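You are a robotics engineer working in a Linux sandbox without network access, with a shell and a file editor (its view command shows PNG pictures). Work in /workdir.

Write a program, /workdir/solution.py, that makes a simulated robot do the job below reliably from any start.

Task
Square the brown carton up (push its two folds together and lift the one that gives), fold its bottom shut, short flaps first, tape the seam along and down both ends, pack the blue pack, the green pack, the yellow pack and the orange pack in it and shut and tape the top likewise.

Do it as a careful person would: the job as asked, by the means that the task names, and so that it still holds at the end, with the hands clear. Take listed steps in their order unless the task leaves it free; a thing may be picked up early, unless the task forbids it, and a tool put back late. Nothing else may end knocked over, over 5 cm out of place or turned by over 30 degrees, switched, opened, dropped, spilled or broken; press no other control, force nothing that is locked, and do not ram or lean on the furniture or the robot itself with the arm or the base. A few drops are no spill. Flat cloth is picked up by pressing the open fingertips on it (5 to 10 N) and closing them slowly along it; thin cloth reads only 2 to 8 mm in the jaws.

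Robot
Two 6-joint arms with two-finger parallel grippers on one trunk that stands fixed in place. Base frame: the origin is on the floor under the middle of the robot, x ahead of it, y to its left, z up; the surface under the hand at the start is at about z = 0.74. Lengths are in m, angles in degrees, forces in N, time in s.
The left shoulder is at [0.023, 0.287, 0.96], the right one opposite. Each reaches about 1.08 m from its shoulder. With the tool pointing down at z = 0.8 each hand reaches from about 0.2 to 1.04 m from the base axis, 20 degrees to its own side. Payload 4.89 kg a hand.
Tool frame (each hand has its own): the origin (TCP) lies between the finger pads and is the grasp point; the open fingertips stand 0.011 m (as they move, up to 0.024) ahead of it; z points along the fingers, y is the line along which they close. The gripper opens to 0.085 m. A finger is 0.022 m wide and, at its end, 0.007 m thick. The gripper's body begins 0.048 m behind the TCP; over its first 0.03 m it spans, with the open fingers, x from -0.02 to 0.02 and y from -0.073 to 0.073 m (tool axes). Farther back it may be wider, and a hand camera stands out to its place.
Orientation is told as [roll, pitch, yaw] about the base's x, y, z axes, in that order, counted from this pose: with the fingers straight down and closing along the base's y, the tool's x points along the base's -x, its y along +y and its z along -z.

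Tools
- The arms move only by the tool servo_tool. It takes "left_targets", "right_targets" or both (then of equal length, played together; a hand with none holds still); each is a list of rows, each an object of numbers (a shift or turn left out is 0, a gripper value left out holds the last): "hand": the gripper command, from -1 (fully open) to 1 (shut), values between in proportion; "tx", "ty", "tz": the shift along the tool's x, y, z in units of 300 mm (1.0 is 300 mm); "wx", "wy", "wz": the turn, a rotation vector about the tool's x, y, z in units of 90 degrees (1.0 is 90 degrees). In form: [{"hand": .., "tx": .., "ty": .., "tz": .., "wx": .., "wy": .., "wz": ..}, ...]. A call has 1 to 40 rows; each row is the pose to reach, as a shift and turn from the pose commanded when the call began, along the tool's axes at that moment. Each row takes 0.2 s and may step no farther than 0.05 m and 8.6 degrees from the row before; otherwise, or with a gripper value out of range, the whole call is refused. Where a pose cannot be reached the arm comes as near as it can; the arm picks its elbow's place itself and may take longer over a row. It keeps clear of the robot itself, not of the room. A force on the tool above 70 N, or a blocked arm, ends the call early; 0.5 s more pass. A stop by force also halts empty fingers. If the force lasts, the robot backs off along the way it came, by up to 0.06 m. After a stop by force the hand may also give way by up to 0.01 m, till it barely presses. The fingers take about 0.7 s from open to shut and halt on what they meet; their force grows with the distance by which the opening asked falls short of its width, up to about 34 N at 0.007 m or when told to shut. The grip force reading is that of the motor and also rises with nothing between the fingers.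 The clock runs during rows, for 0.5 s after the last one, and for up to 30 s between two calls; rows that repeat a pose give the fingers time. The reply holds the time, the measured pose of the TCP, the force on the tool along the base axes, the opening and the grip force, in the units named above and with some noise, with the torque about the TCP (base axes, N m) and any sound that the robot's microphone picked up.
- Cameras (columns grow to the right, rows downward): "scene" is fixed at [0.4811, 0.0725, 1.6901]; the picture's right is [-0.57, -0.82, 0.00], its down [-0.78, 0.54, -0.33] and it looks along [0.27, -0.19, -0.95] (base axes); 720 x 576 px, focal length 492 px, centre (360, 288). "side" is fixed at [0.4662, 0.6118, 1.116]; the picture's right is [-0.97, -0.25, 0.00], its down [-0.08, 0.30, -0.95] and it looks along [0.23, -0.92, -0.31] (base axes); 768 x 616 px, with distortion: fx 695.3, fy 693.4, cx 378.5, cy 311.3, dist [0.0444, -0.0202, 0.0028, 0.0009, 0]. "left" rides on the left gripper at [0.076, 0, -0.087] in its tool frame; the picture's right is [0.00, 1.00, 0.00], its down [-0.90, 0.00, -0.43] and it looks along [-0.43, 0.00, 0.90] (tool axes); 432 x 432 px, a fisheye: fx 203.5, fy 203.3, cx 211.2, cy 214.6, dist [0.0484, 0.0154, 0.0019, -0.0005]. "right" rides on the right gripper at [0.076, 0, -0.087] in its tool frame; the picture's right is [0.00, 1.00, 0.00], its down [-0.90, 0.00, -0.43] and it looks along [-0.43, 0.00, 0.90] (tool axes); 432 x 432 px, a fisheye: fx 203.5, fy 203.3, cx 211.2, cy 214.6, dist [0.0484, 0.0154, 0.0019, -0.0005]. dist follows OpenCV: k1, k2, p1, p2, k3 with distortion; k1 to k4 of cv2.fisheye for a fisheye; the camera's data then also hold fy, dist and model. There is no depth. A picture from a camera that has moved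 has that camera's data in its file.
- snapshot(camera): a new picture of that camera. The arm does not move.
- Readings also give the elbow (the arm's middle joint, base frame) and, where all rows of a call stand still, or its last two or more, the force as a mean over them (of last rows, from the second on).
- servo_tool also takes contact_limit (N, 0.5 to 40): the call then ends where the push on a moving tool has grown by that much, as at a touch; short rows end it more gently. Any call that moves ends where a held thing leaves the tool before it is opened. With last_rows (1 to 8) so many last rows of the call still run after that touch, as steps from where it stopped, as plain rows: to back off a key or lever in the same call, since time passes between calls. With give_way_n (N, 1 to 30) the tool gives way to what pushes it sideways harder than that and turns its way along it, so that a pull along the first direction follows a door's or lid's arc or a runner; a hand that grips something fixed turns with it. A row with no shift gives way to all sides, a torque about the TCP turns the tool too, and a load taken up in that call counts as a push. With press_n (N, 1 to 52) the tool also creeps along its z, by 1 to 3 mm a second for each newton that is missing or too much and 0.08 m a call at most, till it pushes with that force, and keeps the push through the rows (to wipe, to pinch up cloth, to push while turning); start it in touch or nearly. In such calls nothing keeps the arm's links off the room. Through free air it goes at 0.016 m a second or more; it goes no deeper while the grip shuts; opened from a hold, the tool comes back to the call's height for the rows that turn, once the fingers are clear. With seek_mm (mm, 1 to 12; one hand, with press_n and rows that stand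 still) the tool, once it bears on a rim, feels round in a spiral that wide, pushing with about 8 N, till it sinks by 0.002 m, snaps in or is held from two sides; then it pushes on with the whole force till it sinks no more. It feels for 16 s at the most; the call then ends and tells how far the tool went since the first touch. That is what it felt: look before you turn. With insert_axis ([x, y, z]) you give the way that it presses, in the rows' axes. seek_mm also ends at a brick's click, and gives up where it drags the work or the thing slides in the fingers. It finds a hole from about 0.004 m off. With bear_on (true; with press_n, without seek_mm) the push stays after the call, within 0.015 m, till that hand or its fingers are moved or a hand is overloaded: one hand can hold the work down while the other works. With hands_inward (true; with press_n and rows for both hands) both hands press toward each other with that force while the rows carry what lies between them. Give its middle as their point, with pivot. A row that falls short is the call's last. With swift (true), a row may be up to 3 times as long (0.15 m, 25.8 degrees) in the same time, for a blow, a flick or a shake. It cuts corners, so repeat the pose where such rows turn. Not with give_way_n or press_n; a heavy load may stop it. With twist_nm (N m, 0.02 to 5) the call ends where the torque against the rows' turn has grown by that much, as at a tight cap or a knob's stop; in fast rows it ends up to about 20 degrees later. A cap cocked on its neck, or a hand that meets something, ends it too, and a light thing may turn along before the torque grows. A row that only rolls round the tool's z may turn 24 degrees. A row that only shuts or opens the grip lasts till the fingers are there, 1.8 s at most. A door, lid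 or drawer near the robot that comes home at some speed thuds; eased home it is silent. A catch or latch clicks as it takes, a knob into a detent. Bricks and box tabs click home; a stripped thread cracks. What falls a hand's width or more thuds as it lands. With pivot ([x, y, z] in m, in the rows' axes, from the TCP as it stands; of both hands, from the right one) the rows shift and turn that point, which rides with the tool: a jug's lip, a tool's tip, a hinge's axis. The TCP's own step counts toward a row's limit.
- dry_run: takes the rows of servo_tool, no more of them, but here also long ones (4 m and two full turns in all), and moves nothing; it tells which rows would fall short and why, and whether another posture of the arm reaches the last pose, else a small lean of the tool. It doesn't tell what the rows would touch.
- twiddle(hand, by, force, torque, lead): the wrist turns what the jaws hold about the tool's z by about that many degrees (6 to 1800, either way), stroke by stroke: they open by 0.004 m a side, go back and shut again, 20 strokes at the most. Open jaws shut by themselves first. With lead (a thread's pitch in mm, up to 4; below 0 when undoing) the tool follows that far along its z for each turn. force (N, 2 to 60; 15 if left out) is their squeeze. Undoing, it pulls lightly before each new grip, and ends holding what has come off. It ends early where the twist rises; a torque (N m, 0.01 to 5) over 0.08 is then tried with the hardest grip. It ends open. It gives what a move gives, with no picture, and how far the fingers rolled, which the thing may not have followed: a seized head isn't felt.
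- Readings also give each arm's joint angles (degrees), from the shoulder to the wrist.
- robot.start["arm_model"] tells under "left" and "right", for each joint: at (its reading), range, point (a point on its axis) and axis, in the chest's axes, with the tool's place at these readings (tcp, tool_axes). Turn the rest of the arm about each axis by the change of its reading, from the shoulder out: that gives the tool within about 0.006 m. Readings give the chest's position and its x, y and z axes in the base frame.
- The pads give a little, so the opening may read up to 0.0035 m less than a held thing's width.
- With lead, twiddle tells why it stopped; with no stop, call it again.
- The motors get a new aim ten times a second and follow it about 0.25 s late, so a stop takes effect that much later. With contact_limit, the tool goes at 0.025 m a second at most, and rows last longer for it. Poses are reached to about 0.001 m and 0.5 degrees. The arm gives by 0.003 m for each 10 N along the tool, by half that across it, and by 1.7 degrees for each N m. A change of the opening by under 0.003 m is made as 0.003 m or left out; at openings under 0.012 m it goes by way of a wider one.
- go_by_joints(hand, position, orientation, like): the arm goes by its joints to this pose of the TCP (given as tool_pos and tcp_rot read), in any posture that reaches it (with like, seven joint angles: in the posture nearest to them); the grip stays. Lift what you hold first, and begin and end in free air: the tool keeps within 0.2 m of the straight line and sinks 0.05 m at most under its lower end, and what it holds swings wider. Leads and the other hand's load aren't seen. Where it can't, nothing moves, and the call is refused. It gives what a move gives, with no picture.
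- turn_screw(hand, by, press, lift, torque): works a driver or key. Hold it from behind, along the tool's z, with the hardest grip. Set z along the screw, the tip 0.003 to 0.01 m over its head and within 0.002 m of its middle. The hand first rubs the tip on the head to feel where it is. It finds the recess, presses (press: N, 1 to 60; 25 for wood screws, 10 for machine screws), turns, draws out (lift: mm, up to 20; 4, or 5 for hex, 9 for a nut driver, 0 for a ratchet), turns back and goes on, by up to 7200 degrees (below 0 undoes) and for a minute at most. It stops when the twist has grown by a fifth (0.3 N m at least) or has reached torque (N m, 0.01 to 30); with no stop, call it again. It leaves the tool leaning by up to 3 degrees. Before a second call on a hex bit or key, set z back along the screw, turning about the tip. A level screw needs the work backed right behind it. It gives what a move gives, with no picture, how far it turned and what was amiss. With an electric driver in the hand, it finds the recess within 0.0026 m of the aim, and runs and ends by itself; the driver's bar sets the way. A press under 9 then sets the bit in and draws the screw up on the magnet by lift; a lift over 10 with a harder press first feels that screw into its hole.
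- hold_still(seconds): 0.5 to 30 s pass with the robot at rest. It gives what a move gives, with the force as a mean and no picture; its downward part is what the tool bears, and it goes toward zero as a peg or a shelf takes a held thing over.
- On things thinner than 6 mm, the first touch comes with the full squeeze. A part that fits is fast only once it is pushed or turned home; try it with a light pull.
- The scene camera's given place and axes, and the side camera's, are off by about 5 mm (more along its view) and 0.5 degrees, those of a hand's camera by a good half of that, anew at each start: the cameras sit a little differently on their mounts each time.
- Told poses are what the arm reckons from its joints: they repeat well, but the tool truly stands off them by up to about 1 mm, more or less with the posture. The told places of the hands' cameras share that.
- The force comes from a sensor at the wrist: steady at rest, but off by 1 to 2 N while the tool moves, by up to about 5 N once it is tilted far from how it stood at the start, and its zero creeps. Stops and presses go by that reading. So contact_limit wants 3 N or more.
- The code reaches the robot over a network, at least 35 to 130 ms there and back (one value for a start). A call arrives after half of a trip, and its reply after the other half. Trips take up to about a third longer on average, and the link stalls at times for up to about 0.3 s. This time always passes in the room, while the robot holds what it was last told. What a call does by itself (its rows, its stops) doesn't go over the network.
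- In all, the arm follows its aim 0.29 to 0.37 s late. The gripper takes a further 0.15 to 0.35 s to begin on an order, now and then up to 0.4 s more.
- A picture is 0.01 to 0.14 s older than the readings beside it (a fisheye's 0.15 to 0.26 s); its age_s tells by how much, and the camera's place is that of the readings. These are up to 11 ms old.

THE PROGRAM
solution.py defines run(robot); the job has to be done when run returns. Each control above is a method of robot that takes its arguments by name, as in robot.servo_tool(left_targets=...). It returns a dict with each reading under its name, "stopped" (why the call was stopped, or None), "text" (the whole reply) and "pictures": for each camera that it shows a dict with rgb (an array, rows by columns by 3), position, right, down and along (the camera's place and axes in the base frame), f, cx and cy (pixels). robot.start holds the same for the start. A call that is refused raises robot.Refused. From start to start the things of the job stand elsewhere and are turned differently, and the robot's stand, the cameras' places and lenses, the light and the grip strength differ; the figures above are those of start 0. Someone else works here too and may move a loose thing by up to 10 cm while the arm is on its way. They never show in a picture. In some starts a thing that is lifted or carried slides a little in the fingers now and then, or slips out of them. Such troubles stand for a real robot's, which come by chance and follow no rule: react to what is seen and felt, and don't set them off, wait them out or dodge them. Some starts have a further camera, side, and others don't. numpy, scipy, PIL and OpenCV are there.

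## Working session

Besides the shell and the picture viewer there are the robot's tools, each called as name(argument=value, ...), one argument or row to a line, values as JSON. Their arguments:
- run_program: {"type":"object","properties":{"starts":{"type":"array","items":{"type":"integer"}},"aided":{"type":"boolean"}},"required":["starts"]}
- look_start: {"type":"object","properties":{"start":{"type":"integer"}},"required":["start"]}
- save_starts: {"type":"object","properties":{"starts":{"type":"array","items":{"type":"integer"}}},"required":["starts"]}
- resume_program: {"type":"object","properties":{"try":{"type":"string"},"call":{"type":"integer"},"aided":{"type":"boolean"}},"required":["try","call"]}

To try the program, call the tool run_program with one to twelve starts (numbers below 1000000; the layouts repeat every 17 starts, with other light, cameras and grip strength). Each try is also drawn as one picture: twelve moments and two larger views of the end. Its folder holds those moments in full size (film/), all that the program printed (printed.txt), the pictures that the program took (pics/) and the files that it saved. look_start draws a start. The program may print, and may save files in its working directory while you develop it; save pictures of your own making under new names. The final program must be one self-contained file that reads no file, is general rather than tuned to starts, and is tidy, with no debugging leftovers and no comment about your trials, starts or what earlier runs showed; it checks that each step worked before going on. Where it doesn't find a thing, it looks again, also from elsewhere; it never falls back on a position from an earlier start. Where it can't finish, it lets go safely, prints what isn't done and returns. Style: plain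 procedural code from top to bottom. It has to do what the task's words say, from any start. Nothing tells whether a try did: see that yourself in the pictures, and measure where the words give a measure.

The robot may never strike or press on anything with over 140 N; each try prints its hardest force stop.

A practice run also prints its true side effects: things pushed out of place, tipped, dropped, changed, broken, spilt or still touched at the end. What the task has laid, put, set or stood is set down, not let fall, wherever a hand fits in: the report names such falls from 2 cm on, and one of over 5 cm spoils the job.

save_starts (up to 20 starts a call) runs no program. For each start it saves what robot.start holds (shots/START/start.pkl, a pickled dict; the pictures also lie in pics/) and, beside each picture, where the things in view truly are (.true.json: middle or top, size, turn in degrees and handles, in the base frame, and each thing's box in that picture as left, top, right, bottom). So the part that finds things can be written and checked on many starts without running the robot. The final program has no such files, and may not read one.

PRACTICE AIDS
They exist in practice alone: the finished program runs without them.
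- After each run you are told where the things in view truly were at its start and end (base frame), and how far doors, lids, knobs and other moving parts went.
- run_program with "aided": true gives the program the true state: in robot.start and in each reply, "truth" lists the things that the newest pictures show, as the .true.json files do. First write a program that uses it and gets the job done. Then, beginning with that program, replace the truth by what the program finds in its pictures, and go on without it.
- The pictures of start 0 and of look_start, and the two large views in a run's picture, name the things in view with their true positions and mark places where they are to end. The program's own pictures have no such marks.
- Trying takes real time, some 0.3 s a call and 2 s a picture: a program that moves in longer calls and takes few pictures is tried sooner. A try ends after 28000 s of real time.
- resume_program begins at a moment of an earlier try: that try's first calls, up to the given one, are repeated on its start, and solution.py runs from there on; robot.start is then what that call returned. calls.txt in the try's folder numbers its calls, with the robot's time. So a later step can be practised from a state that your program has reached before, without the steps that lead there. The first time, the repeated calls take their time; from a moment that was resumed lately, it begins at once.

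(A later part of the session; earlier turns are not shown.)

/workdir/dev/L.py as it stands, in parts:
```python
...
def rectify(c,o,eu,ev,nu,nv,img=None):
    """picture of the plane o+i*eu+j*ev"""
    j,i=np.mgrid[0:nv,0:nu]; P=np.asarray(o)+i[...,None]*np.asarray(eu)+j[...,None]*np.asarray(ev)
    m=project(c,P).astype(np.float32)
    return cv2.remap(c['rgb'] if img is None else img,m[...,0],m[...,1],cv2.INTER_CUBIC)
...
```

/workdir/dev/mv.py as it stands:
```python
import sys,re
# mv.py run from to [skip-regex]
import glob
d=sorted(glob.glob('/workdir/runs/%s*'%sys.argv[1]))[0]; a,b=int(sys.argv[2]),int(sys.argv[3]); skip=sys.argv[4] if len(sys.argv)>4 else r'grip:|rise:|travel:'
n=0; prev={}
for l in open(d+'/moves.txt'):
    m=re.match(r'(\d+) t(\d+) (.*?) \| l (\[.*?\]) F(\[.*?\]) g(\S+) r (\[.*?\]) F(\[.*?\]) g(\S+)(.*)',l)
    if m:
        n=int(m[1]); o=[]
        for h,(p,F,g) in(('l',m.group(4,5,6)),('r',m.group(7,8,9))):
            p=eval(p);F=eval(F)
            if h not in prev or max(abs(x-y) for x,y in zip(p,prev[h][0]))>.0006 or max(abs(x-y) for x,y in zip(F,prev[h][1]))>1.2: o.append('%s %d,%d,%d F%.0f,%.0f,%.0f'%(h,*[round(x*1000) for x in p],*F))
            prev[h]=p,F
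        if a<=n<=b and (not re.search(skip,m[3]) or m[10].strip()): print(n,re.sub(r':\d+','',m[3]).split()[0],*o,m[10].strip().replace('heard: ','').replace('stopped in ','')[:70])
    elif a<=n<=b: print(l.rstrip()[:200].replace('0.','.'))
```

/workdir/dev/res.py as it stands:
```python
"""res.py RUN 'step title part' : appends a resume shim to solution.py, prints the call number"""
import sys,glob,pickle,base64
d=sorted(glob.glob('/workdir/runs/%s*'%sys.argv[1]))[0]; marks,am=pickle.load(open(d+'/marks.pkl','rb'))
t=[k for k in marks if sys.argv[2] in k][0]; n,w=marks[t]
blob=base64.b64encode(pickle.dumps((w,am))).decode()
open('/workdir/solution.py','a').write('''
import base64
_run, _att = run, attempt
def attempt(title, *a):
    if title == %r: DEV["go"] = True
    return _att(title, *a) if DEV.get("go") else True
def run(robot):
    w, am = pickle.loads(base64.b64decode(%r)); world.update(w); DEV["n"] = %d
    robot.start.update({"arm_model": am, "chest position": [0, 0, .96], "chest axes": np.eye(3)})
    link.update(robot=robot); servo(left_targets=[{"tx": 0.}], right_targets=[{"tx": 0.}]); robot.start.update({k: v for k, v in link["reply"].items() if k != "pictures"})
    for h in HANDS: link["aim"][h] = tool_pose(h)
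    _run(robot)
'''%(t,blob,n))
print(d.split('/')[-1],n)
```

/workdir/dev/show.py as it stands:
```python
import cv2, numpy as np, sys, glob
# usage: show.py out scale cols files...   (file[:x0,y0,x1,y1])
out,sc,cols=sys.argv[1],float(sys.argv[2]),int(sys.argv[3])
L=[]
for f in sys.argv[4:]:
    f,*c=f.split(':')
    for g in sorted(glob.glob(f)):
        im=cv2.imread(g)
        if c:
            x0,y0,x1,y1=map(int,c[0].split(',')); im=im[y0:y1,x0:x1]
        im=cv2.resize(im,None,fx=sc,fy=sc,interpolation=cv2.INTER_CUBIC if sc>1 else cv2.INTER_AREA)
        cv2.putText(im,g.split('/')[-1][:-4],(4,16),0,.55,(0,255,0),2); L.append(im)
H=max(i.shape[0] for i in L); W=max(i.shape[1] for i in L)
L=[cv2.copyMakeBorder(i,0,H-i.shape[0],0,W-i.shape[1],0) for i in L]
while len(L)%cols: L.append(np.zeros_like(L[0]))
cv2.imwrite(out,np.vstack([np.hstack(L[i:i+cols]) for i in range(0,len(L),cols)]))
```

run_program(
  starts=[10,6],
  aided=true,
)

```text
start 10: the program crashed; ended at 228 s after 133 calls; force stops 0; side effects: pk carton back bottom is still touched; pk carton front bottom is still touched; picture: runs/026_start10/film.png
truly, at the start (base frame, m): brown carton middle [0.827, -0.314, 0.742], turned -66.0 degrees; blue pack middle [0.8, -0.103, 0.757], turned -9.0 degrees; brown carton inside top [0.788, -0.331, 0.818], turned -66.0 degrees; green pack middle [0.933, -0.106, 0.755], turned -156.0 degrees; yellow pack middle [0.885, 0.009, 0.753], turned 160.0 degrees; orange pack middle [0.776, -0.011, 0.754], turned 52.0 degrees; brown carton back bottom flap middle [0.808, -0.486, 0.751], turned to 0.0 degrees (shut 90.0, open 0.0); brown carton right bottom flap middle [0.824, -0.512, 0.744], turned to -0.0 degrees (shut 90.0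, open 0.0); brown carton front bottom flap middle [0.748, -0.349, 0.742], turned to 0.0 degrees (shut 90.0, open 0.0); brown carton left bottom flap middle [0.739, -0.32, 0.748], turned to 0.0 degrees (shut 90.0, open 0.0); brown carton back wall middle [0.887, -0.451, 0.751], turned to 178.0 degrees (shut 90.0, open 0.0); brown carton right wall middle [0.899, -0.479, 0.744], turned to 2.0 degrees (shut 90.0, open 0.0); brown carton left wall middle [0.814, -0.286, 0.748], turned to 2.0 degrees (shut 90.0, open 0.0); red tape gun middle [0.935, -0.642, 0.769], turned -6.0 degrees
truly, at the end (base frame, m): brown carton middle [0.75, -0.364, 0.864], turned -44.0 degrees; blue pack middle [0.8, -0.103, 0.757], turned -9.0 degrees; brown carton inside top [0.804, -0.309, 0.906], turned -44.0 degrees; green pack middle [0.933, -0.106, 0.755], turned -156.0 degrees; yellow pack middle [0.885, 0.009, 0.753], turned 160.0 degrees; orange pack middle [0.776, -0.011, 0.754], turned 52.0 degrees; brown carton left bottom flap middle [0.755, -0.264, 0.908], turned to 90.0 degrees (shut 90.0, open 0.0); brown carton left wall middle [0.729, -0.236, 0.864], turned to 87.5 degrees (shut 90.0, open 0.0); brown carton front bottom flap middle [0.777, -0.336, 0.912], turned to 90.3 degrees (shut 90.0, open 0.0); brown carton back bottom flap middle [0.835, -0.285, 0.912], turned to 90.3 degrees (shut 90.0, open 0.0); brown carton back wall middle [0.862, -0.258, 0.864], turned to 92.5 degrees (shut 90.0, open 0.0); brown carton left top flap middle [0.729, -0.236, 0.781], turned to 0.0 degrees (shut 90.0, open 0.0); brown carton right bottom flap middle [0.856, -0.357, 0.908], turned to 90.0 degrees (shut 90.0, open 0.0); brown carton back top flap middle [0.861, -0.259, 0.778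], turned to 2.2 degrees (shut 90.0, open 0.0); brown carton front top flap middle [0.751, -0.363, 0.778], turned to 1.9 degrees (shut 90.0, open 0.0); brown carton right wall middle [0.883, -0.385, 0.864], turned to 87.5 degrees (shut 90.0, open 0.0)
truly, parts that move: brown carton back bottom flap turns from 90 (shut) to 0 (open) degrees: 0 at the start, 0 to 90.4 on the way, 90.3 at the end; brown carton right bottom flap turns from 90 (shut) to 0 (open) degrees: -0 at the start, -0 to 94.5 on the way, 90 at the end; brown carton front bottom flap turns from 90 (shut) to 0 (open) degrees: 0 at the start, 0 to 90.3 on the way, 90.3 at the end; brown carton left bottom flap turns from 90 (shut) to 0 (open) degrees: 0 at the start, 0 to 94 on the way, 90 at the end; brown carton back wall turns from 90 (shut) to 0 (open) degrees: 178 at the start, 45 to 178 on the way, 92.5 at the end; brown carton right wall turns from 90 (shut) to 0 (open) degrees: 2 at the start, 2 to 135.1 on the way, 87.5 at the end; brown carton left wall turns from 90 (shut) to 0 (open) degrees: 2 at the start, 2 to 135.1 on the way, 87.5 at the end; brown carton back top flap turns from 90 (shut) to 0 (open) degrees: 0 at the start, 0 to 2.2 on the way, 2.2 at the end
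== 0 draw the hands back
== 5 find the things on the bench
   >> gun [ 0.935 -0.642  0.769] -6.0 0.7
== 8 square the carton up
   >> carton flat [ 0.8575 -0.3825  0.74  ] -66.0 err [0. 0. 0.] 0.0 {'right wall': 2.0}
   >> carton flat [ 0.7729 -0.3979  0.74  ] -87.0 err [ 0.0079 -0.0079  0.    ] 3.0 {'right wall': 2.0}
   >> carton flat [ 0.7719 -0.3969  0.74  ] -87.0 err [ 0.0069 -0.0069  0.    ] 3.0 {'right wall': 2.0}
   >> carton flat [ 0.7706 -0.396   0.74  ] -88.0 err [ 0.0056 -0.006   0.    ] 2.0 {'right wall': 2.0}
   >> carton tube [ 0.772  -0.3821  0.8168] -86.9 err [ 0.0017  0.0039 -0.0017] 1.1 {'right wall': 78.2}
== 70 stand it bottom up
   >> carton tube [ 0.772  -0.3821  0.8168] -86.9 err [ 0.      0.     -0.0017] 0.0 {'right wall': 78.2}
   >> carton standing [ 0.816  -0.2845  0.8641] -75.0 err [0.001  0.0005 0.0001] -0.0 {'right wall': 89.5}
== 82 shut and tape its bottom
   >> carton standing [ 0.816  -0.2845  0.8641] -75.0 err [0.     0.     0.0001] 0.0 {'right wall': 89.5}
   >> carton standing [ 0.8147 -0.3052  0.8641] -44.8 err [-0.0003 -0.0002  0.0001] 0.2 {'right wall': 89.2}
   >> carton bottom up [ 0.8054 -0.3112  0.8641] -45.0 err [-0.0051 -0.0018  0.0001] -0.2 {'leftB': 90.0, 'frontB': 90.3, 'backB': 90.3, 'rightB': 90.0, 'backT': 1.9, 'frontT': 2.3, 'right wall': 87.5}
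Traceback (most recent call last):
  File "solution.py", line 995, in run
    if not attempt(*step):
           ~~~~~~~^^^^^^^
  File "solution.py", line 1111, in attempt
    return _attempt(title, *a)
  File "solution.py", line 970, in attempt
    step(*arguments)
    ~~~~^^^^^^^^^^^^
  File "solution.py", line 771, in shut_and_tape
    take_gun()
    ~~~~~~~~^^
  File "solution.py", line 680, in take_gun
    gun = see_gun()
  File "solution.py", line 1071, in see_gun
    if DEV["fake"] is None: world["gun"] = true_thing(DEV["truth"], "red tape gun", GUN_HEIGHT); say("gun", world["gun"])
                                           ~~~~~~~~~~^^^^^^^^^^^^^^^^^^^^^^^^^^^^^^^^^^^^^^^^^^
  File "solution.py", line 1048, in true_thing
    t = T[name]; return level_pose(*t["centre"][:2], t["yaw"], height)
        ~^^^^^^
KeyError: 'red tape gun'

start 6: the program crashed; ended at 167 s after 90 calls; force stops 0; side effects: pk carton back bottom is still touched; pk carton front bottom is still touched; picture: runs/026_start6/film.png
truly, at the start (base frame, m): brown carton middle [0.837, -0.238, 0.742], turned -132.0 degrees; blue pack middle [0.857, -0.03, 0.757], turned 163.0 degrees; brown carton inside top [0.806, -0.21, 0.818], turned -132.0 degrees; green pack middle [0.805, 0.066, 0.755], turned 44.0 degrees; yellow pack middle [0.918, 0.086, 0.753], turned 163.0 degrees; orange pack middle [0.661, 0.107, 0.754], turned 87.0 degrees; brown carton back wall middle [0.736, -0.349, 0.751], turned to 178.0 degrees (shut 90.0, open 0.0); brown carton back bottom flap middle [0.672, -0.291, 0.751], turned to 0.0 degrees (shut 90.0, open 0.0); brown carton right bottom flap middle [0.655, -0.315, 0.744], turned to -0.0 degrees (shut 90.0, open 0.0); brown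 carton back top flap middle [0.799, -0.407, 0.751], turned to 0.0 degrees (shut 90.0, open 0.0); brown carton front bottom flap middle [0.773, -0.18, 0.742], turned to 0.0 degrees (shut 90.0, open 0.0); brown carton left wall middle [0.857, -0.216, 0.748], turned to 2.0 degrees (shut 90.0, open 0.0); brown carton left bottom flap middle [0.796, -0.16, 0.748], turned to 0.0 degrees (shut 90.0, open 0.0); brown carton front top flap middle [0.901, -0.296, 0.742], turned to 0.0 degrees (shut 90.0, open 0.0); brown carton left top flap middle [0.918, -0.272, 0.748], turned to 0.0 degrees (shut 90.0, open 0.0); red tape gun middle [0.865, -0.608, 0.769], turned 10.0 degrees
truly, at the end (base frame, m): brown carton middle [0.656, -0.16, 0.864], turned -44.0 degrees; blue pack middle [0.857, -0.03, 0.757], turned 163.0 degrees; brown carton inside top [0.709, -0.104, 0.906], turned -44.0 degrees; green pack middle [0.805, 0.066, 0.755], turned 44.0 degrees; yellow pack middle [0.918, 0.086, 0.753], turned 163.0 degrees; orange pack middle [0.661, 0.107, 0.754], turned 87.0 degrees; brown carton left bottom flap middle [0.661, -0.058, 0.908], turned to 90.0 degrees (shut 90.0, open 0.0); brown carton left wall middle [0.634, -0.031, 0.864], turned to 88.6 degrees (shut 90.0, open 0.0); brown carton front bottom flap middle [0.682, -0.132, 0.912], turned to 90.3 degrees (shut 90.0, open 0.0); brown carton back bottom flap middle [0.739, -0.079, 0.912], turned to 90.3 degrees (shut 90.0, open 0.0); brown carton back wall middle [0.765, -0.052, 0.864], turned to 91.4 degrees (shut 90.0, open 0.0); brown carton left top flap middle [0.634, -0.031, 0.781], turned to 0.0 degrees (shut 90.0, open 0.0); brown carton right bottom flap middle [0.76, -0.153, 0.908], turned to 90.0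 degrees (shut 90.0, open 0.0); brown carton back top flap middle [0.765, -0.052, 0.778], turned to 1.0 degrees (shut 90.0, open 0.0); brown carton front top flap middle [0.657, -0.159, 0.778], turned to 1.7 degrees (shut 90.0, open 0.0); brown carton right wall middle [0.787, -0.18, 0.864], turned to 88.6 degrees (shut 90.0, open 0.0)
truly, parts that move: brown carton back wall turns from 90 (shut) to 0 (open) degrees: 178 at the start, 45 to 178 on the way, 91.4 at the end; brown carton back bottom flap turns from 90 (shut) to 0 (open) degrees: 0 at the start, 0 to 90.4 on the way, 90.3 at the end; brown carton right bottom flap turns from 90 (shut) to 0 (open) degrees: -0 at the start, -0 to 92.7 on the way, 90 at the end; brown carton back top flap turns from 90 (shut) to 0 (open) degrees: 0 at the start, -0.1 to 1 on the way, 1 at the end; brown carton front bottom flap turns from 90 (shut) to 0 (open) degrees: 0 at the start, 0 to 90.3 on the way, 90.3 at the end; brown carton left wall turns from 90 (shut) to 0 (open) degrees: 2 at the start, 2 to 135.1 on the way, 88.6 at the end; brown carton left bottom flap turns from 90 (shut) to 0 (open) degrees: 0 at the start, 0 to 92.8 on the way, 90 at the end; brown carton front top flap turns from 90 (shut) to 0 (open) degrees: 0 at the start, 0 to 7.2 on the way, 1.7 at the end
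== 0 draw the hands back
== 5 find the things on the bench
   >> gun [ 0.865 -0.608  0.769] 10.0 0.602
== 8 square the carton up
   >> carton flat [ 0.7868 -0.2937  0.74  ] -132.0 err [0. 0. 0.] 0.0 {}
   >> carton flat [ 0.6664 -0.229   0.74  ] -92.0 err [-0.0006  0.011   0.    ] -2.0 {}
   >> carton tube [ 0.6687 -0.214   0.8171] -91.8 err [ 0.0019  0.005  -0.0014] 0.2 {'right wall': 78.2}
== 40 stand it bottom up
   >> carton tube [ 0.6687 -0.214   0.8171] -91.8 err [ 0.      0.     -0.0014] 0.0 {'right wall': 78.2}
   >> carton standing [ 0.7168 -0.0995  0.8641] -44.4 err [-0.0002  0.0005  0.0001] 0.6 {'right wall': 89.3}
== 52 shut and tape its bottom
   >> carton standing [ 0.7168 -0.0995  0.8641] -44.4 err [0.     0.     0.0001] 0.0 {'right wall': 89.3}
   >> carton bottom up [ 0.7105 -0.1058  0.8641] -44.7 err [-0.0021 -0.002   0.0001] -0.2 {'leftB': 90.0, 'frontB': 90.3, 'backB': 90.3, 'rightB': 90.0, 'frontT': 1.8, 'right wall': 88.7}
Traceback (most recent call last):
  File "solution.py", line 995, in run
    if not attempt(*step):
           ~~~~~~~^^^^^^^
  File "solution.py", line 1111, in attempt
    return _attempt(title, *a)
  File "solution.py", line 970, in attempt
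    step(*arguments)
    ~~~~^^^^^^^^^^^^
  File "solution.py", line 771, in shut_and_tape
    take_gun()
    ~~~~~~~~^^
  File "solution.py", line 680, in take_gun
    gun = see_gun()
  File "solution.py", line 1071, in see_gun
    if DEV["fake"] is None: world["gun"] = true_thing(DEV["truth"], "red tape gun", GUN_HEIGHT); say("gun", world["gun"])
                                           ~~~~~~~~~~^^^^^^^^^^^^^^^^^^^^^^^^^^^^^^^^^^^^^^^^^^
  File "solution.py", line 1048, in true_thing
    t = T[name]; return level_pose(*t["centre"][:2], t["yaw"], height)
        ~^^^^^^
KeyError: 'red tape gun'
```

```bash
cd /workdir; ls runs/026_start6/pics/*.png | tr '\n' ' ' | sed 's/runs.026_start6.pics.//g'; python3 dev/show.py dev/v.png 0.9 4 "$(ls runs/026_start6/pics/*right.png | tail -1)" "$(ls runs/026_start6/pics/*right.png | tail -2 | head -1)" "$(ls runs/026_start10/pics/*right.png | tail -1)" "$(ls runs/026_start10/pics/*right.png | tail -2| head -1)"
```

```text
000_left.png 000_right.png 000_scene.png 000_side.png 007_scene.png 009_right.png 012_right.png 013_scene.png 030_right.png 031_scene.png 049_right.png 050_scene.png 051_right.png 052_scene.png 064_right.png 065_scene.png 066_right.png 067_scene.png 105_right.png 106_scene.png 109_right.png 
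```

View /workdir/dev/v.png

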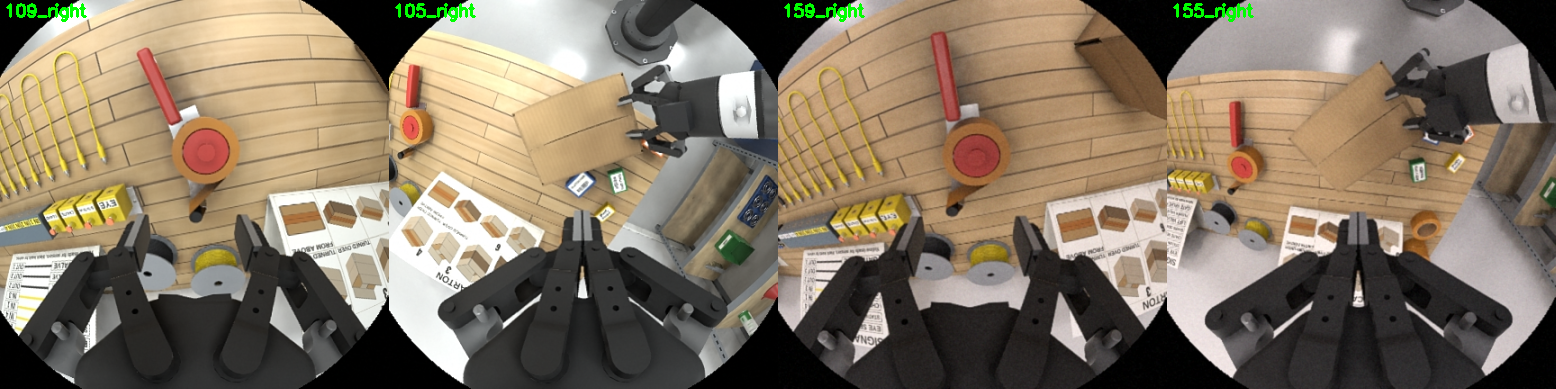

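```bash
cd /workdir
cat > dev/data.py <<'E'
import glob,json,pickle,os,numpy as np,cv2
def load(f):
    c=json.load(open(f[:-4]+'.json')); c['rgb']=cv2.imread(f)[...,::-1].copy()
    for k in('position','right','down','along','dist'):
        if k in c: c[k]=np.array(c[k],float)
    c['file']=f; return c
def start(i):
    T={}
    for f in glob.glob(f'/workdir/shots/{i}/pics/*.true.json'):
        for t in json.load(open(f))['things']: T[t['name']]=t
    return {k:load(f'/workdir/shots/{i}/pics/000_{k}.png') for k in('scene','left','right')},T
def runlog(d):
    L=pickle.load(open(d+'/log.pkl','rb')); F=sorted(f for f in glob.glob(d+'/pics/*.png') if not os.path.basename(f).startswith('000_'))
    for e,f in zip(L,F):
        assert f.endswith(e['cam']+'.png'),(f,e['cam']); e['file']=f
    return L
def tile(L,cols,out='/workdir/dev/v.png'):
    L=[np.dstack([i]*3) if i.ndim==2 else i for i in L]; H=max(i.shape[0] for i in L); W=max(i.shape[1] for i in L)
    L=[cv2.copyMakeBorder(np.clip(i,0,255).astype(np.uint8),0,H-i.shape[0],0,W-i.shape[1],0) for i in L]
    while len(L)%cols: L.append(np.zeros_like(L[0]))
    cv2.imwrite(out,np.vstack([np.hstack(L[i:i+cols]) for i in range(0,len(L),cols)])[...,::-1])
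E
cd dev; python3 - <<'E'
from L import *
from data import *
O=[]
for i in(0,3,6,10):
    C,T=start(i)
    for cam in('scene','right'):
        c=C[cam]; im=rectify(c,[1.1,.3,.745],[0,-.0025,0],[-.0025,0,0],400,250).astype(np.float32)
        l=np.log(cv2.GaussianBlur(im,(0,0),1.2)+4); rb=l[...,0]-l[...,2]; rg=l[...,0]-l[...,1]
        m=(rb>.3); 
        O+= [im,128+(rb-np.median(rb[m]))*500,128+(rg-np.median(rg[m]))*1200][:3] if cam=='scene' else [128+(rb-np.median(rb[m]))*500]
tile(O,4)
E
```

```text
(no output)
```

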